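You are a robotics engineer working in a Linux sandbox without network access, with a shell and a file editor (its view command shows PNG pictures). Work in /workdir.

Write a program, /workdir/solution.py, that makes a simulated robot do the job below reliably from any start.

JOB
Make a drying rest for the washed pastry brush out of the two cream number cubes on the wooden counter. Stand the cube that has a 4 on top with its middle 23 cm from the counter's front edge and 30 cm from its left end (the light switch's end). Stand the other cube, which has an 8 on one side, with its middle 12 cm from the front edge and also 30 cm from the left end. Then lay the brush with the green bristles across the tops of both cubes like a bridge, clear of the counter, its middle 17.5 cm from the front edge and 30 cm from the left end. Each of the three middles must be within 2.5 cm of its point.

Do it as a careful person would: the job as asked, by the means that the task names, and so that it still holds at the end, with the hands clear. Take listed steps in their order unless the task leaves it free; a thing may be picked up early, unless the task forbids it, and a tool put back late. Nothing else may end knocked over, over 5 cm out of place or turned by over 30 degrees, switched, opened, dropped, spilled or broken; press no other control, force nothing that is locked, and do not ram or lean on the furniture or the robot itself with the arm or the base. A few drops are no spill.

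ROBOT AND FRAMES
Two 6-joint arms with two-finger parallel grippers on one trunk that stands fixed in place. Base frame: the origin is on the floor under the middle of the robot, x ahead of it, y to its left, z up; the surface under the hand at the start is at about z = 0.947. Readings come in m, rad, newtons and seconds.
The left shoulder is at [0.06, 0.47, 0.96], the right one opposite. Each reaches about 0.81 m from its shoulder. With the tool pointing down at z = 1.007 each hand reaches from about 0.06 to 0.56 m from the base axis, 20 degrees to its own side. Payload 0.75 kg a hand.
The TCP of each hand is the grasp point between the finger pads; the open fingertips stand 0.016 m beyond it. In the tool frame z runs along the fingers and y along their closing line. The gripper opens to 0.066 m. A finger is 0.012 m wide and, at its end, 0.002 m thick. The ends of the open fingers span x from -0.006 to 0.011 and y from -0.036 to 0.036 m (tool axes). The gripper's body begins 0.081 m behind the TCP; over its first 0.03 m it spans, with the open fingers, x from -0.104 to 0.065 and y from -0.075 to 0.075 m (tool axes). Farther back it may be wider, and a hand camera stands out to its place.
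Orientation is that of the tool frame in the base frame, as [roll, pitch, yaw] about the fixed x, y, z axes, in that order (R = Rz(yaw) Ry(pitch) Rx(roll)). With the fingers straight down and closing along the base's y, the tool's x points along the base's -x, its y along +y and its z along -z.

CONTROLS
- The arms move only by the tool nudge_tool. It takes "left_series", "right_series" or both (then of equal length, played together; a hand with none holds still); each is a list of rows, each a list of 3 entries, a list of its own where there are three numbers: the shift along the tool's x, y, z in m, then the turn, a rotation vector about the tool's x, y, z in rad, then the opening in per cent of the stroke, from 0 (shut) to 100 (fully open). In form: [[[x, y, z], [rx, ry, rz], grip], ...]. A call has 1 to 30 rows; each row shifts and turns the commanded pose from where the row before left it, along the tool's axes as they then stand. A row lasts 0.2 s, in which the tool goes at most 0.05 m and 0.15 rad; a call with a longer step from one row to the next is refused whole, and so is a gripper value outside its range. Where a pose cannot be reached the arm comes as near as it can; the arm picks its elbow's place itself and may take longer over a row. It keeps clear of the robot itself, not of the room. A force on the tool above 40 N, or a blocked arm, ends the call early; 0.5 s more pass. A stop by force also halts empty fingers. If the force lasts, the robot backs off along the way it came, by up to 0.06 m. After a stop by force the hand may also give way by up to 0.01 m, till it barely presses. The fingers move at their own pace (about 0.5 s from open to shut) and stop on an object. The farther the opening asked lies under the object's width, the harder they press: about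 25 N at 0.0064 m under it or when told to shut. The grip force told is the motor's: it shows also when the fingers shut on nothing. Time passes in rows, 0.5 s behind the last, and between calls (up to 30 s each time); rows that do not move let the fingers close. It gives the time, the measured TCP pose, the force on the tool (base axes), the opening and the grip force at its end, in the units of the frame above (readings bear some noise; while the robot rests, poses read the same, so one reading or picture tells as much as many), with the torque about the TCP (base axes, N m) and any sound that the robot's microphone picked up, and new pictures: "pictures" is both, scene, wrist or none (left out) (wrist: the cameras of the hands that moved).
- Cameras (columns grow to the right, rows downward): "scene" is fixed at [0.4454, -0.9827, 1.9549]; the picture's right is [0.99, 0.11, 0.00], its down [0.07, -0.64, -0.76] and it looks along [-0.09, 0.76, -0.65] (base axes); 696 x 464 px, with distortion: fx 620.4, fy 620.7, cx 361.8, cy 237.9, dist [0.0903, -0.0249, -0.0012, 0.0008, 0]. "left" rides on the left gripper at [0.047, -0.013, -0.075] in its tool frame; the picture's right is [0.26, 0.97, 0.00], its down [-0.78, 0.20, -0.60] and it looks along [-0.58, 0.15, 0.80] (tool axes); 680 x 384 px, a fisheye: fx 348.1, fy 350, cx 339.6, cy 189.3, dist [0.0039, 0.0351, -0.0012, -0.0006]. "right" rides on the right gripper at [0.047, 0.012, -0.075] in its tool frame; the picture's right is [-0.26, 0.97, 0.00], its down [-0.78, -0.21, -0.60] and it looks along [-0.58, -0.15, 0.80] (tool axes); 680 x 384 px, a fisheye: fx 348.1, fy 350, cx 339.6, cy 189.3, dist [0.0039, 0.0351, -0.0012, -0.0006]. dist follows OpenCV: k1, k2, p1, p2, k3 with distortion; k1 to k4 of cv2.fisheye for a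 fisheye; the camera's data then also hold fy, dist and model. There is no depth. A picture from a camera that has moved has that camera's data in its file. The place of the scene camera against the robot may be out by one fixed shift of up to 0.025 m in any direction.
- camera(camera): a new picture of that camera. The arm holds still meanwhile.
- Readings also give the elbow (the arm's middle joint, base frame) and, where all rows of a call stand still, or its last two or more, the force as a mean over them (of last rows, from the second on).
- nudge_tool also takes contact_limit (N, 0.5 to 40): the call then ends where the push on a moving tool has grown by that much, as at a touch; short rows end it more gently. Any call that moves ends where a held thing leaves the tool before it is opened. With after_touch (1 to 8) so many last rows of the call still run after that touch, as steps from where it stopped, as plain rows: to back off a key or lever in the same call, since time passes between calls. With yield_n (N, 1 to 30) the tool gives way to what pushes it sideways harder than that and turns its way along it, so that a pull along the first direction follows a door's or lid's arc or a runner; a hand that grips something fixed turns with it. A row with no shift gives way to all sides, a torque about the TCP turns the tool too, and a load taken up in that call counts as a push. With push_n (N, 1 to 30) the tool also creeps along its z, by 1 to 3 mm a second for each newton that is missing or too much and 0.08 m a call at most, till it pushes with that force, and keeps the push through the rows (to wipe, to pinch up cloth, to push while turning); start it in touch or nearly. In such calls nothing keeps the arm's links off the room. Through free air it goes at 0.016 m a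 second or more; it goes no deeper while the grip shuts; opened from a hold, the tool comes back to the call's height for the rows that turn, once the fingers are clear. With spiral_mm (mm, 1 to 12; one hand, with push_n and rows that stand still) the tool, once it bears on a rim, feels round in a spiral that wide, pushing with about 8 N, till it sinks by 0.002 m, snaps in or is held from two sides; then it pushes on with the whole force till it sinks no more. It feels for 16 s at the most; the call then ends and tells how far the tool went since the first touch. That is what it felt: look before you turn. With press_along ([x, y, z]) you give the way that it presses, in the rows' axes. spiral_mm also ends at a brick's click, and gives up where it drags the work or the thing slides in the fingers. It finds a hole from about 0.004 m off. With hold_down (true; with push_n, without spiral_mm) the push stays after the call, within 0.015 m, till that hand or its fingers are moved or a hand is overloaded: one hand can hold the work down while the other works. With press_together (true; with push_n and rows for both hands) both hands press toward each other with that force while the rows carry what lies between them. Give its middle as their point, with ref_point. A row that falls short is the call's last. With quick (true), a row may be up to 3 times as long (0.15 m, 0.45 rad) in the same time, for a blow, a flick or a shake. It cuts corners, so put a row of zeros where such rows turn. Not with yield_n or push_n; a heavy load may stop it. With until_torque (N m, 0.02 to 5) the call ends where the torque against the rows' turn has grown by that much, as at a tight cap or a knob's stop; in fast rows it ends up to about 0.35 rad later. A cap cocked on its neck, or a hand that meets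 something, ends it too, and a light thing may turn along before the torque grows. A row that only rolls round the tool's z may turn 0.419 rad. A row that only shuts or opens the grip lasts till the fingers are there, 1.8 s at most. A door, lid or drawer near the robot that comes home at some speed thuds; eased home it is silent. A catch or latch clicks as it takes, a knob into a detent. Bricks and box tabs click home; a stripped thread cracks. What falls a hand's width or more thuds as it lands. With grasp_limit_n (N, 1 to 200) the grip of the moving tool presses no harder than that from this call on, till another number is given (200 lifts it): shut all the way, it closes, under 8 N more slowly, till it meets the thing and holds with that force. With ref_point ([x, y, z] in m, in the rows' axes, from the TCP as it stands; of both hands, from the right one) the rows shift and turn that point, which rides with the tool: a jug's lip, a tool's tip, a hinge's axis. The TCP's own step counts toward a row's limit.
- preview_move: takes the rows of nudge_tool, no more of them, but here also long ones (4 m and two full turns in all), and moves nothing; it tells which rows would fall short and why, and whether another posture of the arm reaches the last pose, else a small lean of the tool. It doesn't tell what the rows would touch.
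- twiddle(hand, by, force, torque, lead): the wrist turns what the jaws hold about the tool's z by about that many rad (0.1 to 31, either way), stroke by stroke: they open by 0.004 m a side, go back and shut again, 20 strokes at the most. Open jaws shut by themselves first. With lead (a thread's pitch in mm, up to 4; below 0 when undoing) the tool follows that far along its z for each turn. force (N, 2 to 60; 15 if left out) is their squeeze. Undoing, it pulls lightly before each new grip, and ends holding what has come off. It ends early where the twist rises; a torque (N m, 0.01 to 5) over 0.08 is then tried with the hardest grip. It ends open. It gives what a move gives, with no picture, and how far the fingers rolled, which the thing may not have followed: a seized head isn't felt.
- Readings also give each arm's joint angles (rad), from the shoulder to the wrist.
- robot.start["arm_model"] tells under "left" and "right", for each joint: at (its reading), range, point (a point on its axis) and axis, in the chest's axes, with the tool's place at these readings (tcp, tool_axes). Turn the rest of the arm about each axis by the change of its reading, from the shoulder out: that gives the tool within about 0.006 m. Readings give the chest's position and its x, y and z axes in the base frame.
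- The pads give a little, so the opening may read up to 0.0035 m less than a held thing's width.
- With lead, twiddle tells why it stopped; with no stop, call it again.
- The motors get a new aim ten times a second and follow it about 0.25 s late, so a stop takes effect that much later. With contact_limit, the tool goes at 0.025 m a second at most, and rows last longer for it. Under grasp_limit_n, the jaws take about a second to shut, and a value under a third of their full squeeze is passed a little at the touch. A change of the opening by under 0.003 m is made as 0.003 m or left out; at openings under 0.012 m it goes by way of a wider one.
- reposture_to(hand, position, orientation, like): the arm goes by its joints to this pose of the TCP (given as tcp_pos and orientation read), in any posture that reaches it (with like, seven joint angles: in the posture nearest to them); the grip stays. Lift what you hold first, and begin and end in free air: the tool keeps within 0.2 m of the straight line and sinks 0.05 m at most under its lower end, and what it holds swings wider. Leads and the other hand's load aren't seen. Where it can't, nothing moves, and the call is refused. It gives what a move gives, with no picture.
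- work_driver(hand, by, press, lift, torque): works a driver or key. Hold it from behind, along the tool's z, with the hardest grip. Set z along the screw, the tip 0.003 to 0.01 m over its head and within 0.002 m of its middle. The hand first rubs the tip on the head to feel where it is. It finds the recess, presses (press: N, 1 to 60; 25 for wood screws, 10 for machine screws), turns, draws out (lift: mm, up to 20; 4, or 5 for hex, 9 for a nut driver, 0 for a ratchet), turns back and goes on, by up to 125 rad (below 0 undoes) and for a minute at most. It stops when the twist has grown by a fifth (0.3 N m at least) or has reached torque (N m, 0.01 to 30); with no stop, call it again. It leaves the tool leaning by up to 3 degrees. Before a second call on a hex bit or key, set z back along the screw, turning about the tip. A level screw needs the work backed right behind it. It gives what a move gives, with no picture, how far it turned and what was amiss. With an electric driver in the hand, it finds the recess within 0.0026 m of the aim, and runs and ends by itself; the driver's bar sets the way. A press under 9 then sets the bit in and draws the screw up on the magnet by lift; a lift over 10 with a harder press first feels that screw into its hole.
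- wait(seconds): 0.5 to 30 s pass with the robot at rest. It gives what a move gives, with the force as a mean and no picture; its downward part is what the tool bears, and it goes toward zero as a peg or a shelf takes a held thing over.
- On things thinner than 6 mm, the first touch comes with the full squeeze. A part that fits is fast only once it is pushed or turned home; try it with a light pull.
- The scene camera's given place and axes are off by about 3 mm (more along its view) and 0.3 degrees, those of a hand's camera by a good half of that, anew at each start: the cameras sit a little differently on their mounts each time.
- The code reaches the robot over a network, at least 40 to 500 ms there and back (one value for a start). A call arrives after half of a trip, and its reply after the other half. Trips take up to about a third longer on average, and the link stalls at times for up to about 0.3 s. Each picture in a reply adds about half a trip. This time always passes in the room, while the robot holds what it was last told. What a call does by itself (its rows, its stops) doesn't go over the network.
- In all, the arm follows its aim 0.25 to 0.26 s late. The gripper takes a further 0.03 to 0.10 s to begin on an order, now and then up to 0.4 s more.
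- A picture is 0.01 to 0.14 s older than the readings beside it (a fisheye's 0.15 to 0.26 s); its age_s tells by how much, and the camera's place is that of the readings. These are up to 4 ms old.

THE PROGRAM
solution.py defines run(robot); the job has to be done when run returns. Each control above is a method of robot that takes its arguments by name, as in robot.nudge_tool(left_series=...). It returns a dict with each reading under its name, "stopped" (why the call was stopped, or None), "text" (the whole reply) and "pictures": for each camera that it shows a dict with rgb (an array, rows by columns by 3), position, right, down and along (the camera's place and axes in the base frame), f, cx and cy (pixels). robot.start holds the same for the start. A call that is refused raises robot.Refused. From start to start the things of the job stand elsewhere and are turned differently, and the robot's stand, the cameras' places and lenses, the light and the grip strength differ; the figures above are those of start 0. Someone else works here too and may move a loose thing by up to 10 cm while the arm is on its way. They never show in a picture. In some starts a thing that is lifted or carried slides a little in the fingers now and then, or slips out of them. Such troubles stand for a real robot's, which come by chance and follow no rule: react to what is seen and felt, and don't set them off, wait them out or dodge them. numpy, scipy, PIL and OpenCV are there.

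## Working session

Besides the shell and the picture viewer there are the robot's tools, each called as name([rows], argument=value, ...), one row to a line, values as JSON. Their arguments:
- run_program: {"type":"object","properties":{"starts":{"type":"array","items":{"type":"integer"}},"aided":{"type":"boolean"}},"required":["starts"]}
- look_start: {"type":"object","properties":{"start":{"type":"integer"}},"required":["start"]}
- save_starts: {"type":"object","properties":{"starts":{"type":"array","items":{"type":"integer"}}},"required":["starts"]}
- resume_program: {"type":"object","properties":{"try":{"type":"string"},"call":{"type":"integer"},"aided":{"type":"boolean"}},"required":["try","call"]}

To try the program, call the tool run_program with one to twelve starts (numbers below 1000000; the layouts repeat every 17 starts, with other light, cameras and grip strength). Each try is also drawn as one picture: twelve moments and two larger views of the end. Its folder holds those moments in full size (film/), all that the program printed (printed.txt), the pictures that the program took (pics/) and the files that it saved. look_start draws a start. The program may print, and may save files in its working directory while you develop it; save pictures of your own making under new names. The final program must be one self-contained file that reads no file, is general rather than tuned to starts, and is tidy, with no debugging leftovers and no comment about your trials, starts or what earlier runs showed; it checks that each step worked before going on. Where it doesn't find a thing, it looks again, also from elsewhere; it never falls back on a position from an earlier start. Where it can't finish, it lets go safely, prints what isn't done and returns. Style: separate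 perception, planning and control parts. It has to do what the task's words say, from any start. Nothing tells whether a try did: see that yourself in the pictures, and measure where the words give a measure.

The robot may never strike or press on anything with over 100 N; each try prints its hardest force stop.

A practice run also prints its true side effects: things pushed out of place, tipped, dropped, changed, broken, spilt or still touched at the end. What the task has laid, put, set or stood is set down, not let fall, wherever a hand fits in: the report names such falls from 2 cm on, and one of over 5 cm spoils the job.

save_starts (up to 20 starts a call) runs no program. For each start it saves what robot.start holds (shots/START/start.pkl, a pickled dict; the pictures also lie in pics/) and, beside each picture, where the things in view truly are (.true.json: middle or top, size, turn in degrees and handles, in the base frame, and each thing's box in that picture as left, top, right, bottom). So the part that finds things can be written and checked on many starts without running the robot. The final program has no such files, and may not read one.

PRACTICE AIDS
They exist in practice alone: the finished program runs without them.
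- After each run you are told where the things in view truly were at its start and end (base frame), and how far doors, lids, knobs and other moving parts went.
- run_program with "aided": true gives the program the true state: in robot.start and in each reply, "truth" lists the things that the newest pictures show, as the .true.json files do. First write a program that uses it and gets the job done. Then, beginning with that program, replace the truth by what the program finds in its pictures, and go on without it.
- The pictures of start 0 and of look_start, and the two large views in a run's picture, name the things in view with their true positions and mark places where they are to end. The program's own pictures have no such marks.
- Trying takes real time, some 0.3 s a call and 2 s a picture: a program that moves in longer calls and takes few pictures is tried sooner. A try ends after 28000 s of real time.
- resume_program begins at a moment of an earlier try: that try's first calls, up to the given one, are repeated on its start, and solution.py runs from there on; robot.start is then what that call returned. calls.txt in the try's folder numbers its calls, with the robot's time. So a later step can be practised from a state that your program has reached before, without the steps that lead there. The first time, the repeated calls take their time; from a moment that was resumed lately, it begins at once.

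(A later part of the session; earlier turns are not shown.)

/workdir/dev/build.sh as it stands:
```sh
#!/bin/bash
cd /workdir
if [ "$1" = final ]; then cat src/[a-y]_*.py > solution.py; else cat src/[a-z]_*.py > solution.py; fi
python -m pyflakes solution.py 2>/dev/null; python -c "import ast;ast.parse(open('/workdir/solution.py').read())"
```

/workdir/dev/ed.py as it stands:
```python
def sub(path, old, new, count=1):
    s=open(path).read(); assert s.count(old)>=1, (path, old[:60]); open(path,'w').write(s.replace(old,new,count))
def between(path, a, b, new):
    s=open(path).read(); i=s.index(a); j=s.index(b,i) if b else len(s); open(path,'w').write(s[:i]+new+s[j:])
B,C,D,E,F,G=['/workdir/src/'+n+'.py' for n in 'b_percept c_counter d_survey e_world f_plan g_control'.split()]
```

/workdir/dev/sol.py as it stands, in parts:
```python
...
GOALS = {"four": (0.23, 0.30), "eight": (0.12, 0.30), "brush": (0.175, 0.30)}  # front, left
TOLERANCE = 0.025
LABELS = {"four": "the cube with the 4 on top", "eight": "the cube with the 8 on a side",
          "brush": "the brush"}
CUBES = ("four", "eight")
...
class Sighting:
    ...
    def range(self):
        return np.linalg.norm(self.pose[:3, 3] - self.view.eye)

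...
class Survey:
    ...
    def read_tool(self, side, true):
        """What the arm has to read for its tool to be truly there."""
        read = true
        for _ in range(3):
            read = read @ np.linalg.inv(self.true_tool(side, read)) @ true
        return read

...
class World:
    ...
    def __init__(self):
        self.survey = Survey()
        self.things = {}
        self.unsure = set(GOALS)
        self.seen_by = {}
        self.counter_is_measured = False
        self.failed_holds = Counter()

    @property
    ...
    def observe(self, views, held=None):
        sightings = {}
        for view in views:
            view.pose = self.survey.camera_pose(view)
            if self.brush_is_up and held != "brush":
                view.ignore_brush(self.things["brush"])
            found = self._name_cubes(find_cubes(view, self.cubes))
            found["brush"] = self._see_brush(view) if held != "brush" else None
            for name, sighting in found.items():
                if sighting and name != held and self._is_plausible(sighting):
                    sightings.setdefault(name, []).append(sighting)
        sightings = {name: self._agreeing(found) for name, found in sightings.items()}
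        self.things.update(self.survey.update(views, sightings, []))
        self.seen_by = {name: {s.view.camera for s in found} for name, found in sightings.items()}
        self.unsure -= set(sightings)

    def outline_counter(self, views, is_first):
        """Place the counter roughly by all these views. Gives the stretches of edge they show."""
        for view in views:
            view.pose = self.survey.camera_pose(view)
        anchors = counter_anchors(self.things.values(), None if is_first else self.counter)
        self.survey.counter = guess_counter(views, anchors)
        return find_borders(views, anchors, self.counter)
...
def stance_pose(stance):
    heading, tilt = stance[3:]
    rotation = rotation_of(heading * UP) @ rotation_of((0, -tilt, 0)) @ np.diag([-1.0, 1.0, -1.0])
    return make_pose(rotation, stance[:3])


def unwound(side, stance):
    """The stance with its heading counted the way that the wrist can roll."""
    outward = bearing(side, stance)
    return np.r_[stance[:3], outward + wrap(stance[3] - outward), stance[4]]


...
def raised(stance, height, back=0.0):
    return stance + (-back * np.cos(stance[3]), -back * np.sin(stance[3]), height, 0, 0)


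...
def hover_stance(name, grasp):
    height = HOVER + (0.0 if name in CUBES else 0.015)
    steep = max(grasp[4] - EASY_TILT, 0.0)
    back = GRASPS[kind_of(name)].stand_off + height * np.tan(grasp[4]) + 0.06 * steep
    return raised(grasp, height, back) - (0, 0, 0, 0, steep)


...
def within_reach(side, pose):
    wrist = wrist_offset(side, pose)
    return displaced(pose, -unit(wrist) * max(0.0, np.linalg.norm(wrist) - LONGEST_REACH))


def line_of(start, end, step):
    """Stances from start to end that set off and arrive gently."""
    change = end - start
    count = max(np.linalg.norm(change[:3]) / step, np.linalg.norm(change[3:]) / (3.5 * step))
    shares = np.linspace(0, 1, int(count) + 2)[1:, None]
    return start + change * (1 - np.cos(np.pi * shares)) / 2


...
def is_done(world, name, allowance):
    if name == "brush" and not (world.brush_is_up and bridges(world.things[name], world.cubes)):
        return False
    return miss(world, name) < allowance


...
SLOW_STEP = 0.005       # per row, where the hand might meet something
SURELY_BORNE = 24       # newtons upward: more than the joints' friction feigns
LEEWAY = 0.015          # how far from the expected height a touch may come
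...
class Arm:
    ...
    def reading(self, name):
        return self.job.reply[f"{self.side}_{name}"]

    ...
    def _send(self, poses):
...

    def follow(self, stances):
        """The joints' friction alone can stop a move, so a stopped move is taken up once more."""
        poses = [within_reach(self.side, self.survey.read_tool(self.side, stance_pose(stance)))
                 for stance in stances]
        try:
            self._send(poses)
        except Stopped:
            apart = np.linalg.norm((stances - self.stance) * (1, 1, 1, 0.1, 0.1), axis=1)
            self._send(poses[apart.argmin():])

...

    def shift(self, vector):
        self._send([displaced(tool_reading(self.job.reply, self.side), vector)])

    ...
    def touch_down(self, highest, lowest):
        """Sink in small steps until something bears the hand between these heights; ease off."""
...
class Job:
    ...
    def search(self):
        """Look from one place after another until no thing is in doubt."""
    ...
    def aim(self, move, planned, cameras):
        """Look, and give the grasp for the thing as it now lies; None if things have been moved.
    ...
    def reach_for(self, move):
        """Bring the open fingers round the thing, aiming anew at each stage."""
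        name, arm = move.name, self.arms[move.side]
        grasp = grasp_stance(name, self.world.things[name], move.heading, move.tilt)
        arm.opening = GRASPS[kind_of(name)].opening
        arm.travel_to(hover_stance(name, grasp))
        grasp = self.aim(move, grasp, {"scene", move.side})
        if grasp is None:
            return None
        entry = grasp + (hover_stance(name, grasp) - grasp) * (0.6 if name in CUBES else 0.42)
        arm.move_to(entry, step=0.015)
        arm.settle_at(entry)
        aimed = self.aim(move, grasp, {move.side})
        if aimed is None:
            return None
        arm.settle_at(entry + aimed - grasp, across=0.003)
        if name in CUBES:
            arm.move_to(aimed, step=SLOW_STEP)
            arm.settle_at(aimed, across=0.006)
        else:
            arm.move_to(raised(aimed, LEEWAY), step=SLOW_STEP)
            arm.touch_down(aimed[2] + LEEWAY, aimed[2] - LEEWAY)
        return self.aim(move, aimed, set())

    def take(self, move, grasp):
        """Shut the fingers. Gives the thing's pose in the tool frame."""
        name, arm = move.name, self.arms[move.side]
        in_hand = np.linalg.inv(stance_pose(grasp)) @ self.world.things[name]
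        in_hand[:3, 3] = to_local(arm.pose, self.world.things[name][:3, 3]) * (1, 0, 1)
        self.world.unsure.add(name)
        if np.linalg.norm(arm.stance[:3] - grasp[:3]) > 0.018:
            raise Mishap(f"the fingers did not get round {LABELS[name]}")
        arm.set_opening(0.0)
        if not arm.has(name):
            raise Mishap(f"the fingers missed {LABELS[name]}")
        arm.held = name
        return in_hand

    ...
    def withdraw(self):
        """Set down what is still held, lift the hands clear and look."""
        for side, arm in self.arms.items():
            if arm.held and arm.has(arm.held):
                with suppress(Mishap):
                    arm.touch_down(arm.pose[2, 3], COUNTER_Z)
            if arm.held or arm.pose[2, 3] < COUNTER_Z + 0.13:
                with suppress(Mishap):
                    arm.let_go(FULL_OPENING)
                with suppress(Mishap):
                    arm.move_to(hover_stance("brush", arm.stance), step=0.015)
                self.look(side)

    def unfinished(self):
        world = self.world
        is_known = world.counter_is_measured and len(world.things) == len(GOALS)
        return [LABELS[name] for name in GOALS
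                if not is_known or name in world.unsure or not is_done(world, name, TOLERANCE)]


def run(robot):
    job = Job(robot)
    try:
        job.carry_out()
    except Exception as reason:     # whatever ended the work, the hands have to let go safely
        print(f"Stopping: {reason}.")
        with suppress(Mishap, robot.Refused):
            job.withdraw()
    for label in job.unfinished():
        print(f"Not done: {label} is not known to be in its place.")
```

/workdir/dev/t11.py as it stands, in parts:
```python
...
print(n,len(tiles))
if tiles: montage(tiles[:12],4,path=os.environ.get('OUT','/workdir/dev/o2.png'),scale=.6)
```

```bash
cd /workdir && grep -l -i "force on the tool\|stopped\|blocked" runs/0{09,10,13}_*/log.txt | head -20; for f in runs/0{08,09,10,11,12,13}_*/log.txt; do awk -v f=$f '/^    #/ { if ($0 ~ /w[0-9.]+ +[A-Za-z]/) print f": "$0 }' $f; done | cut -c1-260 | head -20
```

```text
runs/010_start65/log.txt
runs/010_start72/log.txt
runs/013_start56/log.txt
runs/013_start59/log.txt
runs/008_start1/log.txt:     #96 t136 l n8 d79 read [420.3   1.2 978.3] h-95 t36 F[7.8, -8.2, 1.0] w66.0 stopped in row 7 (left hand): the force on the tool changed by as much as was asked; the commanded pose now lies on the row's line, as far along as the too
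runs/008_start1/log.txt:     #129 t177 l n8 d76 read [419.6  10.8 986.7] h-97 t36 F[11.0, -10.5, 2.3] w66.0 stopped in row 6 (left hand): the force on the tool changed by as much as was asked; the commanded pose now lies on the row's line, as far along as the 
runs/008_start10/log.txt:     #119 t150 l n8 d78 read [ 461.4  -13.7 1018.5] h-21 t43 F[11.9, -16.0, 4.0] w66.0 stopped in row 5 (left hand): the force on the tool changed by as much as was asked; the commanded pose now lies on the row's line, as far along as 
runs/008_start9/log.txt:     #91 t144 l n10 d94 read [ 411.1   -5.  1025.4] h-5 t52 F[3.1, -7.0, 0.2] w66.1 stopped in row 3 (left hand): the force on the tool changed by as much as was asked; the commanded pose now lies on the row's line, as far along as the 
runs/008_start9/log.txt:     #130 t208 l n10 d94 read [ 425.3   -5.8 1035.9] h-4 t53 F[5.2, -9.6, 2.2] w66.1 stopped in row 4 (left hand): the force on the tool changed by as much as was asked; the commanded pose now lies on the row's line, as far along as the
runs/010_start65/log.txt:     #109 t131 l n5 d22 read [ 403.   154.  1032.1] h1 t21 F[0.5, 0.9, 0.0] w0.0 stopped in row 4 (left hand): the held thing left the tool; the commanded pose is now the 
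runs/010_start72/log.txt:     #230 t310 l n6 d63 read [ 561.5   85.7 1008.5] h3 t37 F[0.2, 0.9, 0.3] w0.0 stopped in row 6 (left hand): the held thing left the tool; the commanded pose is now the 
runs/010_start72/log.txt:     #261 t351 l n5 d57 read [ 564.8   81.8 1002.8] h3 t37 F[2.3, -3.1, 1.1] w0.0 stopped in row 5 (left hand): the held thing left the tool; the commanded pose is now the 
runs/013_start56/log.txt:     #111 t138 l n10 d167 read [ 420.2  264.3 1050.5] h0 t10 F[-0.7, 1.5, -1.8] w0.0 stopped in row 9 (left hand): the held thing left the tool; the commanded pose is now the 
runs/013_start59/log.txt:     #64 t81 r n7 d30 read [503.7 -96.  999.5] h21 t20 F[-11.3, -11.8, -6.7] w66.1 stopped in row 7 (right hand): the force on the tool passed its limit at 40 N (the reading stops so far: 1, the hardest at 40 N
runs/013_start59/log.txt:     #65 t82 r n5 d22 read [503.  -98.1 998.6] h21 t20 F[11.1, 15.4, 20.0] w66.1  stops so far: 1, the hardest at 40 N
runs/013_start59/log.txt:     #66 t84 r n4 d19 read [503.5 -98.8 998.5] h21 t20 F[-9.9, 0.2, 18.2] w66.1  stops so far: 1, the hardest at 40 N
runs/013_start59/log.txt:     #67 t85 r n4 d19 read [503.7 -99.  998.6] h20 t20 F[-5.5, 6.0, 29.9] w66.1  stops so far: 1, the hardest at 40 N
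runs/013_start59/log.txt:     #71 t88 r n1 d0 read [504.1 -99.  998.5] h20 t20 F[-2.0, 7.9, 32.0] w66.1  stops so far: 1, the hardest at 40 N
runs/013_start59/log.txt:     #72 t89 r n11 d152 read [503.2 -99.1 998.6] h20 t20 F[-11.5, -10.6, -5.1] w66.1 stopped in row 3 (right hand): the force on the tool passed its limit at 40 N (the reading stops so far: 2, the hardest at 40 N
runs/013_start59/log.txt:     #73 t91 r n11 d151 read [ 390.9 -114.7 1085.9] h21 t19 F[13.4, 14.2, 5.4] w66.1  stops so far: 2, the hardest at 40 N
runs/013_start59/log.txt:     #77 t97 r n12 d137 read [ 487.5 -207.4 1075.6] h77 t29 F[-19.4, -6.9, -9.1] w66.1  stops so far: 2, the hardest at 40 N
runs/013_start59/log.txt:     #81 t101 r n6 d76 read [ 509.  -152.8 1030.8] h78 t28 F[-19.5, -12.0, -6.3] w66.1  stops so far: 2, the hardest at 40 N
runs/013_start59/log.txt:     #85 t104 r n2 d9 read [ 506.  -151.  1012.3] h77 t28 F[21.5, 11.0, 5.7] w66.1  stops so far: 2, the hardest at 40 N
runs/013_start59/log.txt:     #86 t105 r n3 d15 read [ 502.8 -151.6 1022.6] h77 t29 F[23.1, 11.1, 3.5] w66.1  stops so far: 2, the hardest at 40 Nawk: fatal: cannot open file `runs/011_*/log.txt' for reading: No such file or directory
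awk: fatal: cannot open file `runs/012_*/log.txt' for reading: No such file or directory
```

```bash
cd /workdir && grep -n "TRANSFER" runs/013_start59/log.txt | head; sed -n '/TRANSFER/,$p' runs/013_start59/log.txt | head -60 | cut -c1-220
```

```text
9:TRANSFER four left t14 h1>0 goal=True end [0.48  0.327 0.972]
44:TRANSFER eight right t26 h14>45 goal=False end [0.362 0.008 0.972]
65:TRANSFER eight right t34 h68>46 goal=False end [ 0.366 -0.032  0.972]
107:TRANSFER eight left t34 h-42>1 goal=True end [0.374 0.331 0.972]
141:TRANSFER brush left t23 h-0>-1 goal=True end [0.432 0.333 1.002]
TRANSFER four left t14 h1>0 goal=True end [0.48  0.327 0.972]
    #13 t25 l n19 d199 read [ 470.8  430.8 1064.1] h1 t13 F[-14.5, 1.7, -5.7] w66.1 
  LOOK #16 f:ls (280,192) e[ 0 -2  0] e:s (247,723) e[ 2 -4  0] b:s (231,514) e[ 1 -5 -1] | corner 250 627 0.0 []
    #17 t29 l n4 d46 read [ 501.1  434.3 1028.3] h2 t13 F[-15.1, -0.8, -4.4] w66.1 
  LOOK #20 f:ls (280,192) e[ 0 -1  0] e:s (247,723) e[ 3 -3  0] b:s (231,514) e[ 3 -4 -1] | corner 249 627 0.2 []
    #21 t32 l n2 d2 read [ 502.2  435.1 1028.4] h3 t13 F[-11.6, 0.3, -2.4] w66.1 
    #22 t35 l n12 d57 read [532.2 437.3 981.1] h4 t13 F[-14.8, 1.4, -1.8] w66.1 
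  LOOK #25 e:s (246,723) e[ 2 -3  0] b:s (231,514) e[ 2 -4 -1] f:l (283,192) e[3 0 0] | corner 249 627 0.2 []
TAKE 
    #26 t38 l n1 d0 read [532.9 437.4 981.2] h4 t13 F[-12.9, 0.0, -0.4] w49.3 
CARRY 
    #27 t40 l n3 d30 read [ 533.2  436.9 1002.4] h3 t12 F[-9.4, 0.4, -7.1] w49.3 
    #28 t40 l n2 d9 read [ 533.2  437.3 1005.5] h2 t12 F[-5.1, -1.1, -8.2] w49.3 
    #29 t43 l n8 d125 read [ 483.2  326.3 1010.6] h0 t13 F[15.5, -4.2, 0.5] w49.3 
    #30 t43 l n1 d4 read [ 479.5  326.5 1011.4] h0 t13 F[17.4, -5.7, 1.3] w49.3 
  LOOK #33 e:s (246,724) e[ 2 -3  0] b:s (231,515) e[ 2 -4 -1] | corner 249 628 0.2 ['four']
SET_DOWN 
TOUCH_DOWN (np.float64(0.9990501201130079), np.float64(0.9690501201130078))
    #34 t47 l n3 d14 read [ 478.2  326.7 1002.4] h0 t13 F[12.1, -4.4, 3.1] w49.3 
    #35 t47 l n1 d3 read [ 477.4  326.6 1000. ] h0 t13 F[12.9, -4.6, 1.9] w49.3 
    #36 t48 l n1 d3 read [477.2 326.8 997.3] h0 t13 F[12.3, -4.7, 4.1] w49.3 
    #37 t49 l n1 d3 read [477.4 326.8 996.3] h0 t13 F[9.9, -4.9, 3.9] w49.3 
    #38 t50 l n1 d3 read [477.4 326.7 994.6] h0 t13 F[9.8, -5.0, 4.5] w49.3 
    #39 t50 l n1 d3 read [477.5 326.7 992.9] h0 t13 F[8.3, -2.8, 3.8] w49.3 
    #40 t51 l n1 d3 read [477.  326.5 989.9] h0 t13 F[8.9, -3.0, 4.2] w49.3 
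    #41 t52 l n1 d3 read [477.  326.8 987.7] h0 t13 F[7.1, -3.5, 4.1] w49.3 
    #42 t53 l n1 d3 read [477.2 326.6 986. ] h0 t14 F[5.1, -3.0, 4.7] w49.3 
    #43 t54 l n1 d3 read [477.3 326.8 984.4] h0 t14 F[5.1, -1.9, 5.9] w49.3 
    #44 t54 l n1 d3 read [476.5 326.8 982. ] h0 t14 F[5.4, -2.3, 6.7] w49.3 
    #45 t55 l n1 d3 read [477.4 327.1 980.8] h0 t14 F[8.7, -3.4, 12.3] w49.3 
    #46 t56 l n1 d3 read [478.1 326.6 980.4] h0 t14 F[6.2, -3.8, 14.8] w49.0 
    #47 t56 l n1 d4 read [478.  326.6 980.5] h0 t14 F[-6.2, 0.5, 0.7] w49.0 
    #48 t58 l n1 d0 read [477.1 327.  980.2] h0 t14 F[-6.6, 1.1, -0.7] w66.1 
    #49 t60 l n7 d96 read [ 426.   327.3 1044.8] h0 t12 F[2.1, 0.5, -9.0] w66.1 
  LOOK #52 f:ls (225,304) e[0 0 0] e:s (246,723) e[ 3 -2  0] b:s (231,513) e[ 3 -3 -1] | corner 249 627 0.3 []
TRANSFER eight right t26 h14>45 goal=False end [0.362 0.008 0.972]
    #53 t65 l n9 d217 read [ 298.1  471.7 1149.5] h1 t-1 F[2.6, -1.4, -7.4] w66.1 
    #54 t68 r n16 d395 read [ 429.4 -113.6 1058.6] h14 t25 F[-13.5, -16.4, -7.1] w66.1 
  LOOK #57 f:s (225,307) e[ 0 -3  0] e:rs (246,726) e[ 4 -6  0] b:s (230,516) e[ 2 -7 -1] | corner 250 626 0.3 []
    #58 t72 r n4 d45 read [ 460.  -111.1 1026. ] h18 t24 F[-15.1, -15.8, -7.3] w66.1 
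  LOOK #61 f:s (224,307) e[ 2 -2  0] e:rs (247,730) e[ 8 -9  0] b:rs (227,518) e[ 2 -7 -1] | corner 251 627 0.5 []
    #62 t76 r n6 d8 read [ 466.5 -114.  1027.8] h20 t19 F[-18.1, -17.6, -9.0] w66.1 
    #63 t79 r n13 d63 read [ 498.   -91.9 1007. ] h21 t20 F[-20.0, -11.1, 7.9] w66.1 
    #64 t81 r n7 d30 read [503.7 -96.  999.5] h21 t20 F[-11.3, -11.8, -6.7] w66.1 stopped in row 7 (right hand): the force on the tool passed its limit at 40 N (the reading stops so far: 1, the hardest at 40 N
    #65 t82 r n5 d22 read [503.  -98.1 998.6] h21 t20 F[11.1, 15.4, 20.0] w66.1  stops so far: 1, the hardest at 40 N
    #66 t84 r n4 d19 read [503.5 -98.8 998.5] h21 t20 F[-9.9, 0.2, 18.2] w66.1  stops so far: 1, the hardest at 40 N
    #67 t85 r n4 d19 read [503.7 -99.  998.6] h20 t20 F[-5.5, 6.0, 29.9] w66.1  stops so far: 1, the hardest at 40 N
  LOOK #70 f:s (225,308) e[ 3 -3  0] b:s (230,519) e[ 5 -8 -1] | corner 251 627 0.5 []
TAKE 
!! mishap in take the fingers did not get round the cube with the 8 on a side
!! mishap in transfer the fingers did not get round the cube with the 8 on a side
WITHDRAW 
    #71 t88 r n1 d0 read [504.1 -99.  998.5] h20 t20 F[-2.0, 7.9, 32.0] w66.1  stops so far: 1, the hardest at 40 N
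    #72 t89 r n11 d152 read [503.2 -99.1 998.6] h20 t20 F[-11.5, -10.6, -5.1] w66.1 stopped in row 3 (right hand): the force on the tool passed its limit at 40 N (the reading stops so far: 2, the hardest at 40 N
    #73 t91 r n11 d151 read [ 390.9 -114.7 1085.9] h21 t19 F[13.4, 14.2, 5.4] w66.1  stops so far: 2, the hardest at 40 N
  LOOK #76 f:s (226,313) e[ 4 -8  0] e:rs (265,748) e[  8 -14   0] b:s (232,524) e[  7 -13  -1] | corner 251 627 0.5 []
TRANSFER eight right t34 h68>46 goal=False end [ 0.366 -0.032  0.972]
    #77 t97 r n12 d137 read [ 487.5 -207.4 1075.6] h77 t29 F[-19.4, -6.9, -9.1] w66.1  stops so far: 2, the hardest at 40 N
  LOOK #80 f:s (225,310) e[ 2 -4  0] b:s (231,521) e[  6 -10  -1] e:r (270,729) e[13  4  0] | corner 251 627 0.5 []
    #81 t101 r n6 d76 read [ 509.  -152.8 1030.8] h78 t28 F[-19.5, -12.0, -6.3] w66.1  stops so far: 2, the hardest at 40 N
```

```bash
cd /workdir && cat > dev/t15.py <<'E'
import glob,re
out=[]
for f in sorted(glob.glob('runs/0[01][039]_*/log.txt')):
    if not re.search(r'runs/(009|010|013)',f): continue
    L=open(f).read().split('\n')
    i=0
    while i<len(L):
        if L[i].startswith('TRANSFER') and 'brush' not in L[i]:
            j=i+1; looks=0; seg=[]
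            while j<len(L) and not L[j].startswith(('TAKE','TRANSFER')):
                if 'LOOK' in L[j]: looks+=1
                elif looks==2 and L[j].startswith('    #'): seg.append(L[j])
                j+=1
            P=[]
            for s in seg:
                m=re.search(r' n(\d+) d(\d+) read \[(.*?)\]',s); P.append((int(m[1]),int(m[2]),float(m[3].split()[2])))
            k=[n for n,p in enumerate(P) if p[1]>35]
            if k: out.append((P[k[0]][2],f[5:16],L[i][9:32],[p[1] for p in P[:k[0]]],[p[2] for p in P[k[0]:]]))
            i=j
        else: i+=1
out.sort(reverse=True)
print(len(out))
for o in out[:14]: print(o)
print(sorted([o[3][0] if o[3] else 0 for o in out]))
E
python dev/t15.py
```

```text
90
(1011.7, '010_start40', 'eight left t34 h-46>0 g', [3, 4, 9, 10], [1011.7, 986.9])
(1009.0, '013_start61', 'eight left t43 h-22>-0 ', [6, 15], [1009.0, 987.0])
(1007.5, '009_start38', 'four left t34 h-53>-0 g', [3, 4, 7, 7], [1007.5])
(1007.0, '013_start59', 'eight right t26 h14>45 ', [8], [1007.0, 999.5, 998.6, 998.5, 998.6])
(1006.0, '009_start44', 'eight left t43 h-21>0 g', [4, 11, 11], [1006.0])
(999.6, '010_start72', 'eight left t53 h-28>-0 ', [6, 12, 8], [999.6, 979.3])
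(997.3, '013_start59', 'eight right t34 h68>46 ', [9, 15], [997.3, 980.0])
(994.6, '009_start38', 'four left t26 h-56>-0 g', [6], [994.6, 992.9])
(993.5, '013_start56', 'eight left t34 h-84>0 g', [1], [993.5])
(992.7, '010_start72', 'four left t34 h-55>-0 g', [3], [992.7])
(992.5, '010_start55', 'four left t34 h-54>0 go', [4], [992.5])
(991.9, '013_start66', 'eight left t34 h-48>0 g', [3], [991.9, 984.6])
(989.1, '010_start39', 'eight left t34 h-83>0 g', [], [989.1])
(988.8, '009_start36', 'four left t14 h11>1 goa', [], [988.8])
[0, 0, 0, 0, 0, 0, 0, 0, 0, 0, 0, 0, 0, 0, 0, 0, 0, 0, 0, 0, 0, 0, 0, 0, 0, 0, 0, 0, 0, 0, 0, 0, 0, 0, 0, 0, 0, 0, 0, 0, 0, 0, 0, 0, 0, 0, 0, 0, 0, 0, 0, 0, 0, 0, 0, 0, 0, 0, 1, 2, 2, 2, 3, 3, 3, 3, 3, 3, 3, 3, 3, 3, 4, 4, 4, 4, 5, 5, 5, 5, 6, 6, 6, 6, 6, 7, 7, 7, 8, 9]
```

```bash
cd /workdir && for s in "010_start40:eight left t34 h-46" "013_start61:eight left t43" "009_start38:four left t34" "009_start44:eight left t43" "010_start72:eight left t53"; do echo "== $s"; sed -n "/TRANSFER ${s#*:}/,/^CARRY/p" runs/${s%%:*}/log.txt | head -24 | cut -c1-170; done
```

```text
== 010_start40:eight left t34 h-46
TRANSFER eight left t34 h-46>0 goal=True end [0.419 0.23  0.972]
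    #96 t133 r n16 d383 read [ 292.7 -473.7 1147.6] h-3 t4 F[-4.3, 1.8, -8.2] w66.1 
    #97 t138 l n20 d481 read [ 345.5    9.  1063.2] h-48 t35 F[-7.2, 13.9, -3.7] w66.1 
  LOOK #100 f:s (232,297) e[-6 -4  0] e:ls (107,585) e[-4 -7  0] b:ls (156,455) e[-3 -8 -1] | corner 298 533 0.0 []
    #101 t142 l n4 d48 read [ 366.7  -22.1 1032.1] h-49 t36 F[-9.6, 15.6, -4.0] w66.1 
  LOOK #104 f:s (232,297) e[-6 -3  0] e:ls (105,584) e[-5 -5  0] b:ls (154,455) e[-4 -6 -1] | corner 298 534 0.1 []
    #105 t147 l n4 d3 read [ 369.8  -22.4 1032.3] h-52 t36 F[2.6, -6.7, 5.9] w66.1 
    #106 t148 l n1 d4 read [ 368.1  -19.9 1024.7] h-52 t35 F[8.2, -15.0, 4.5] w66.1 
    #107 t149 l n2 d9 read [ 366.7  -19.  1023.4] h-52 t34 F[5.8, -10.1, -1.1] w66.1 
    #108 t150 l n2 d10 read [ 366.8  -19.7 1028.4] h-52 t35 F[0.9, -0.4, -8.5] w66.1 
    #109 t154 l n14 d67 read [ 401.   -56.3 1011.7] h-52 t38 F[-12.4, 18.7, -5.4] w66.1 
    #110 t156 l n6 d26 read [404.  -56.9 986.9] h-52 t36 F[-11.4, 18.2, -3.4] w66.1 
  LOOK #113 f:s (233,296) e[-6  0  0] e:ls (106,585) e[-4 -5  0] b:s (155,454) e[-4 -4 -1] | corner 298 535 0.0 []
TAKE 
    #114 t160 l n1 d0 read [404.4 -57.1 986.8] h-52 t36 F[-9.2, 13.7, 0.0] w49.3 
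CARRY 
== 013_start61:eight left t43
TRANSFER eight left t43 h-22>-0 goal=True end [0.368 0.233 0.972]
    #49 t61 l n2 d15 read [ 427.3  222.5 1059.1] h5 t12 F[0.3, 0.1, -9.5] w65.9 
    #50 t64 l n9 d218 read [ 386.8   14.2 1081.5] h-18 t35 F[-9.4, 17.8, -7.0] w65.9 
  LOOK #53 f:s (228,312) e[-1 -1  0] e:ls (246,562) e[ 1 -2  0] b:s (158,458) e[ 0 -2 -1] | corner 250 534 -0.1 []
    #54 t67 l n5 d68 read [ 428.1  -10.7 1031.9] h-16 t36 F[-12.4, 20.8, -6.1] w65.9 
    #55 t68 l n1 d5 read [ 431.6   -8.4 1027.1] h-16 t37 F[6.8, -11.9, 6.2] w65.9 
  LOOK #58 f:s (228,310) e[1 1 0] e:ls (247,562) e[ 2 -1  0] b:s (156,457) e[-1 -2 -1] | corner 251 535 -0.1 []
    #59 t71 l n2 d6 read [ 431.1   -5.8 1017. ] h-16 t36 F[13.7, -26.4, 3.9] w65.9 
    #60 t73 l n4 d15 read [ 430.7   -4.4 1030.1] h-17 t37 F[3.7, -6.9, -5.0] w65.9 
    #61 t77 l n17 d82 read [ 492.4  -26.2 1009. ] h-17 t44 F[-13.6, 19.6, -3.0] w65.9 
    #62 t78 l n6 d25 read [495.7 -29.8 987. ] h-17 t42 F[-11.5, 16.2, -2.0] w65.9 
  LOOK #65 f:s (229,310) e[2 1 0] e:ls (248,560) e[3 0 0] | corner 251 535 -0.1 []
TAKE 
    #66 t82 l n1 d0 read [496.8 -30.2 986.9] h-17 t43 F[4.1, -8.0, 7.5] w49.3 
CARRY 
== 009_start38:four left t34
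TRANSFER four left t34 h-53>-0 goal=True end [0.535 0.189 0.972]
    #64 t84 l n12 d279 read [ 569.2  403.5 1062.9] h-49 t38 F[-20.1, -2.3, -7.7] w65.4 
  LOOK #67 e:s (277,474) e[9 7 0] f:ls (327,155) e[10  7  0] b:s (136,114) e[11  6 -1] | corner 311 492 -0.4 []
    #68 t88 l n4 d53 read [ 601.5  376.3 1033.8] h-54 t40 F[-22.8, -0.2, -5.1] w65.4 
  LOOK #71 e:s (276,474) e[9 8 0] f:ls (327,154) e[10  9  0] b:s (135,114) e[11  8 -1] | corner 312 493 -0.5 []
    #72 t92 l n3 d3 read [ 606.8  377.4 1034.2] h-52 t40 F[9.3, 2.0, 4.8] w65.4 
    #73 t93 l n1 d4 read [ 605.2  376.9 1030.2] h-51 t39 F[14.4, 1.7, 3.3] w65.4 
    #74 t94 l n2 d7 read [ 605.   376.  1029.7] h-51 t39 F[23.8, 0.9, 4.2] w65.4 
    #75 t95 l n2 d7 read [ 603.3  375.9 1035.8] h-51 t40 F[25.4, 0.7, 4.8] w65.4 
    #76 t98 l n14 d68 read [ 625.6  334.5 1007.5] h-52 t40 F[-21.6, 2.9, -3.2] w65.4 
  LOOK #79 e:s (277,474) e[10 10  0] f:ls (327,153) e[11 11  0] b:s (135,113) e[12 10 -1] | corner 312 494 -0.5 []
TAKE 
!! mishap in take the fingers did not get round the cube with the 4 on top
!! mishap in transfer the fingers did not get round the cube with the 4 on top
WITHDRAW 
    #80 t101 l n1 d0 read [ 626.3  334.5 1008. ] h-52 t40 F[-16.6, 1.3, -1.4] w65.4 
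    #81 t104 l n12 d169 read [ 555.4  447.8 1085.7] h-51 t39 F[11.7, 1.1, -1.6] w65.4 
  LOOK #84 e:s (274,475) e[8 8 0] f:ls (324,155) e[9 9 0] b:s (133,114) e[10  8 -1] | corner 312 494 -0.5 []
TRANSFER four left t26 h-56>-0 goal=True end [0.54  0.192 0.972]
    #85 t108 l n3 d69 read [ 580.4  390.8 1083.2] h-52 t32 F[-23.4, -0.5, -11.8] w65.4 
  LOOK #88 e:s (274,475) e[8 8 0] f:ls (324,154) e[9 9 0] b:s (132,114) e[10  8 -1] | corner 313 494 -0.5 []
    #89 t112 l n4 d59 read [ 604.3  371.2 1031.1] h-54 t31 F[-25.3, 1.8, -7.0] w65.4 
  LOOK #92 e:s (275,475) e[9 8 0] f:ls (325,154) e[10 10  0] b:s (133,114) e[11  9 -1] | corner 313 495 -0.5 []
    #93 t116 l n3 d6 read [ 607.9  368.9 1033.2] h-52 t31 F[-20.4, 1.8, -7.4] w65.4 
== 009_start44:eight left t43
TRANSFER eight left t43 h-21>0 goal=True end [0.368 0.231 0.972]
    #49 t61 l n2 d15 read [ 427.   225.4 1059.6] h5 t12 F[-0.4, 0.2, -9.4] w66.0 
    #50 t64 l n9 d220 read [ 389.1   12.  1082.6] h-16 t35 F[-9.6, 19.0, -7.2] w66.0 
  LOOK #53 e:ls (246,561) e[-1 -2  0] b:s (157,457) e[-1 -3 -1] | corner 250 533 -0.1 []
    #54 t67 l n5 d66 read [ 426.6   -7.3 1034.5] h-16 t37 F[-6.2, 8.6, 0.3] w66.0 
  LOOK #57 e:ls (246,561) e[-1 -1  0] b:s (158,456) e[ 0 -1 -1] | corner 251 535 -0.2 []
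    #58 t70 l n2 d4 read [ 430.5   -6.5 1021.8] h-18 t36 F[7.9, -14.9, 5.2] w66.0 
    #59 t72 l n3 d11 read [ 429.5   -5.6 1021.8] h-18 t36 F[13.0, -22.4, 3.2] w66.0 
    #60 t73 l n3 d11 read [ 428.3   -2.  1032. ] h-18 t37 F[6.8, -11.1, -1.5] w66.0 
    #61 t77 l n17 d83 read [ 489.5  -24.8 1006. ] h-19 t43 F[-15.4, 20.7, -4.0] w66.0 
  LOOK #64 e:ls (246,560) e[1 0 0] b:s (159,455) e[ 1  0 -1] | corner 251 535 -0.1 []
TAKE 
!! mishap in take the fingers did not get round the cube with the 8 on a side
!! mishap in transfer the fingers did not get round the cube with the 8 on a side
WITHDRAW 
    #65 t80 l n1 d0 read [ 490.   -25.  1006.5] h-19 t43 F[-12.9, 17.7, -2.6] w66.0 
    #66 t83 l n14 d195 read [ 336.    35.9 1087.9] h-18 t33 F[9.6, -18.8, 4.2] w66.0 
  LOOK #69 e:ls (246,561) e[0 0 0] b:s (157,456) e[ 0  0 -1] f:l (232,307) e[0 1 0] | corner 251 536 -0.2 []
TRANSFER eight left t53 h-21>-0 goal=True end [0.37  0.235 0.972]
    #70 t87 l n2 d28 read [ 344.4   32.9 1082.9] h-17 t34 F[1.0, -3.2, 6.9] w66.0 
  LOOK #73 e:ls (247,561) e[0 1 0] b:ls (157,456) e[-1  1 -1] f:l (233,307) e[2 1 0] | corner 251 537 -0.3 []
    #74 t91 l n6 d83 read [ 403.8    8.3 1025.5] h-16 t40 F[-7.7, 13.0, -1.8] w66.0 
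    #75 t92 l n2 d7 read [ 406.5    7.6 1027.6] h-16 t41 F[-6.2, 12.5, -2.7] w66.0 
  LOOK #78 e:ls (247,561) e[1 1 0] b:s (155,457) e[-3  0 -1] | corner 252 537 -0.3 []
== 010_start72:eight left t53
TRANSFER eight left t53 h-28>-0 goal=True end [0.423 0.19  0.972]
    #63 t94 l n2 d16 read [ 434.5  181.4 1052.3] h3 t28 F[9.5, -6.8, -2.6] w66.0 
    #64 t96 l n6 d89 read [ 428.    97.9 1075.5] h-23 t31 F[-12.9, 14.8, -7.1] w66.0 
  LOOK #67 f:ls (228,313) e[2 8 0] e:ls (274,470) e[2 9 0] b:ls (266,401) e[ 3  9 -1] | corner 306 491 -0.4 []
    #68 t101 l n6 d85 read [ 485.4   56.5 1028.2] h-23 t37 F[-15.6, 15.4, -5.4] w66.0 
    #69 t102 l n1 d4 read [ 491.2   57.2 1030.2] h-22 t38 F[2.0, -4.1, 5.2] w66.0 
  LOOK #72 e:ls (275,470) e[ 4 10  0] f:ls (229,311) e[ 5 10  0] b:ls (267,400) e[ 6 10 -1] | corner 307 491 -0.3 []
    #73 t107 l n2 d6 read [ 492.    60.4 1016.2] h-24 t37 F[12.6, -14.6, 5.3] w66.0 
    #74 t108 l n3 d12 read [ 491.3   61.8 1019.9] h-24 t37 F[15.5, -19.1, 2.2] w66.0 
    #75 t109 l n2 d8 read [ 490.9   64.8 1027.1] h-24 t38 F[16.8, -16.3, 1.9] w66.0 
    #76 t114 l n21 d104 read [568.3  24.1 999.6] h-25 t50 F[-16.4, 15.7, -1.4] w66.0 
    #77 t116 l n5 d21 read [573.9  21.4 979.3] h-24 t50 F[-18.0, 18.1, -2.6] w66.0 
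  LOOK #80 e:s (273,474) e[2 8 0] b:s (266,405) e[ 4  6 -1] | corner 307 491 -0.3 []
TAKE 
    #81 t121 l n1 d0 read [575.4  21.4 980.2] h-24 t50 F[-10.9, 10.2, 0.9] w49.1 
CARRY 
```

```bash
cd /workdir && cp -r src src_v2 && cat > /tmp/e.py <<'E'
import sys; sys.path.insert(0,'/workdir/dev')
from ed import *
between(G,'    def follow(self, stances):','    def shift(self, vector):','''    def follow(self, stances, resume=True):
        """The joints' friction alone can stop a move, so one in free air is taken up once more."""
        poses = [within_reach(self.side, self.survey.read_tool(self.side, stance_pose(stance)))
                 for stance in stances]
        try:
            self._send(poses)
        except Stopped:
            if not resume:
                raise
            apart = np.linalg.norm((stances - self.stance) * (1, 1, 1, 0.1, 0.1), axis=1)
            self._send(poses[apart.argmin():])

    def move_to(self, stance, step=0.025):
        self.follow(line_of(self.stance, unwound(self.side, stance), step), resume=step > SLOW_STEP)

    def is_at(self, stance, across, upward=0.006, turn=0.03):
        error = np.abs(unwound(self.side, stance) - self.stance)
        return np.hypot(*error[:2]) < across and error[2] < upward and error[3:].max() < turn

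    def settle_at(self, stance, across=0.004):
        """Correct the stance until it is right, or as right as the joints' friction lets it be."""
        for _ in range(4):
            if self.is_at(stance, across) or self.reading("contact_force")[2] > SURELY_BORNE:
                return
            self.move_to(stance, step=SLOW_STEP)

''')
between(G,'        entry = grasp + (hover_stance','    def take(self','''        stand_off = (hover_stance(name, grasp) - grasp) * (0.6 if name in CUBES else 0.42)
        arm.move_to(grasp + stand_off, step=0.015)
        for _ in range(3):
            arm.settle_at(grasp + stand_off)
            grasp = self.aim(move, grasp, {move.side})
            if grasp is None:
                return None
            if arm.is_at(grasp + stand_off, across=0.007, upward=LEEWAY, turn=0.06):
                break
        arm.settle_at(grasp + stand_off, across=0.003)
        if name in CUBES:
            arm.move_to(grasp, step=SLOW_STEP)
            arm.settle_at(grasp, across=0.006)
        else:
            arm.move_to(raised(grasp, LEEWAY), step=SLOW_STEP)
            arm.touch_down(grasp[2] + LEEWAY, grasp[2] - LEEWAY)
        return self.aim(move, grasp, set())

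''')
sub(G,'''                with suppress(Mishap):
                    arm.move_to(hover_stance("brush", arm.stance), step=0.015)
''','''                with suppress(Mishap):
                    arm.move_to(raised(arm.stance, LEEWAY), step=0.015)
                    arm.move_to(hover_stance("brush", arm.stance), step=0.015)
''')
sub(G,'''        self.world.unsure.add(name)
        if np.linalg.norm(arm.stance[:3]''','''        self.world.disturb(name)
        if np.linalg.norm(arm.stance[:3]''')
sub(E,'''        self.counter_is_measured = False
        self.failed''','''        self.counter_is_measured = False
        self.four_is_on_top = False
        self.failed''')
sub(E,'''        self.unsure -= set(sightings)
''','''        self.unsure -= set(sightings)
        self.four_is_on_top |= any(sighting.fourness > 0 for sighting in sightings.get("four", []))

    def disturb(self, name):
        """A thing that has been touched has to be seen anew."""
        self.unsure.add(name)
        self.four_is_on_top &= name != "four"
''')
between(G,'    def unfinished(self):','def run(robot)','''    def unfinished(self):
        world = self.world
        is_known = world.counter_is_measured and len(world.things) == len(GOALS)
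        faults = [f"{LABELS[name]} is not known to be in its place" for name in GOALS
                  if not is_known or name in world.unsure or not is_done(world, name, TOLERANCE)]
        return faults if world.four_is_on_top else faults + ["no cube is seen with its 4 on top"]


''')
sub(G,'''    for label in job.unfinished():
        print(f"Not done: {label} is not known to be in its place.")''','''    for fault in job.unfinished():
        print(f"Not done: {fault}.")''')
E
python /tmp/e.py && dev/build.sh && awk 'length>100{print FILENAME": "FNR": "length}' src/[a-y]*.py | wc -l; awk '{ if (length>m) m=length } END {print m}' src/[a-y]*.py
```

```text
36
109
```

```bash
cd /workdir && awk 'length>100{print FILENAME":"FNR": "$0}' src/[a-y]*.py; python -m pyflakes --version; python -m pycodestyle --version 2>&1 | head -1; python -m black --version 2>&1 | head -1
```

```text
src/b_percept.py:73:             self.cream[cv2.fillConvexPoly(np.zeros(self.cream.shape, np.uint8), hull, 1) > 0] = np.nan
src/b_percept.py:107:         self.green = masked(np.clip(balanced[..., 1] - balanced[..., 0], 0, 0.3), solid & ~near_green)
src/b_percept.py:211:         return (0.6 + 0.0008 * self.view.lens["f"] / self.range) * np.sqrt(len(self.edges.points) / 8)
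src/b_percept.py:250:         found.append((outline.points[good], (pixels + place[:, None] * normals)[good], normals[good]))
src/b_percept.py:283:     """Of these poses, each also slid across the line of sight, the one with the sharpest outline."""
src/b_percept.py:329:     points = (grid(ticks, ticks) @ np.array([np.cross(right, normal), right]) + normal / 2) * CUBE_SIZE
src/b_percept.py:339:     return any(0.05 < (face_ink(view, pose, normal)[7:-7, 7:-7] > 0.3).mean() < 0.6 for normal in faces)
src/b_percept.py:421:             found += [fit_cube(view, pose, 0.004), nearby if nearby and nearby.support > 0.75 else None]
src/b_percept.py:433:     return brush if on_handle >= 12 and abs(brush.pose[2, 3] - brush.resting_pose[2, 3]) < 0.022 else None
src/c_counter.py:38:     in_reach = np.min([np.linalg.norm(MAP - at, axis=-1) for at in SHOULDERS.values()], axis=0) < 0.65
src/c_counter.py:108:         borders += [trace_border(view, evidence, counter, axis) for axis in np.flatnonzero(over_top)]
src/d_survey.py:92:             values -= np.linalg.solve(normal, slopes @ (weights * errors) + prior @ (values - start))
src/e_world.py:79:             return distance / 0.1 - np.clip(cube.fourness / 0.2, -1, 1) * (1 if name == "four" else -1)
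src/f_plan.py:22: GRASPS = {"cube": Grasp(FULL_OPENING, (0.043, 0.055), np.pi / 2, (0.0, 0.25, 0.45, 0.6, 0.75, 0.92), 0.03),
src/f_plan.py:49:     """Cubes are held a little above their middle, the brush with the fingertips at its underside."""
src/f_plan.py:75:     if distance > LONGEST_REACH or radius < 0.13 or abs(wrap(stance[3] - bearing(side, stance))) > 2.6:
src/f_plan.py:101:     return grid(*[np.linspace(a, b, int((b - a) / step) + 2) for a, b in zip(low, high)]).reshape(-1, 3)
src/f_plan.py:119:     boxes = [(pose, HALF_SIZES[kind_of(name)]) for name, pose in world.things.items() if name != but]
src/f_plan.py:146:                and clearance(transform(stance_pose(stance), points), boxes) < CARRY_CLEARANCE - 0.005):
src/f_plan.py:218:         return [(displaced(goal, turn=turn * UP), 0.8 * abs(turn)) for turn in np.radians([0, -30, 30])]
src/f_plan.py:219:     back, front = ((world.things[cube] if is_done(world, cube, TOLERANCE) else goal_pose(world, cube))[:3, 3]
src/f_plan.py:229:         pose = world.counter @ flat_pose(depth, -from_left, HALF_SIZES[kind_of(name)][2], np.radians(turn))
src/f_plan.py:251:             moves.append(best_move(name, start, there, pose, detour + (onward.cost if onward else 5.0)))
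src/f_plan.py:277:     if move is None and hemming and not world.brush_is_up and not is_done(world, hemming, TOLERANCE):
src/f_plan.py:298:                                          (0.025, 0.17, 0.15, -1.55), (0.13, 0.16, 0.16, 0.8)][turn % 4]
src/f_plan.py:299:     return np.r_[transform(world.counter, (depth, -from_left, height)), yaw_of(world.counter) + heading, 0]
src/f_plan.py:304:     vantages = [(side, np.r_[SHOULDERS[side] + (0.34 * np.cos(heading), 0.34 * np.sin(heading), 0.17),
src/f_plan.py:310:         vantages.sort(key=lambda v: np.linalg.norm((raised(v[1], 0, -0.15)[:3] - last_seen[0][:3, 3])[:2]))
src/g_control.py:33:         rows += [[(shift @ rotation_of(turn * k / count) / count).tolist(), (turn / count).tolist(), grip]
src/g_control.py:125:             if lag > step and (force > SURELY_BORNE or free_force is not None and force - free_force > 4):
src/g_control.py:137:                 self.move_to(raised(self.stance, missing, missing * np.tan(self.stance[4])), step=0.015)
src/g_control.py:187:         return next((name for name in GOALS if not is_done(self.world, name, allowance(name))), None)
src/g_control.py:204:         return View(picture, camera, tool_reading(self.reply, camera), self.reply[f"{camera}_grip_width"])
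src/g_control.py:241:             raise GiveUp(" and ".join(LABELS[name] for name in sorted(self.world.unsure)) + " not found")
src/g_control.py:255:         back = replace(move, end_pose=self.world.things[move.name], end_heading=grasp[3], to_goal=False)
src/g_control.py:333:             self.world.things[move.name] = flat_pose(*carried[:2, 3], move.end_pose[2, 3], yaw_of(carried))
python3.13: No module named pycodestyle
python3.13: No module named black
python3.13: No module named pyflakes
```

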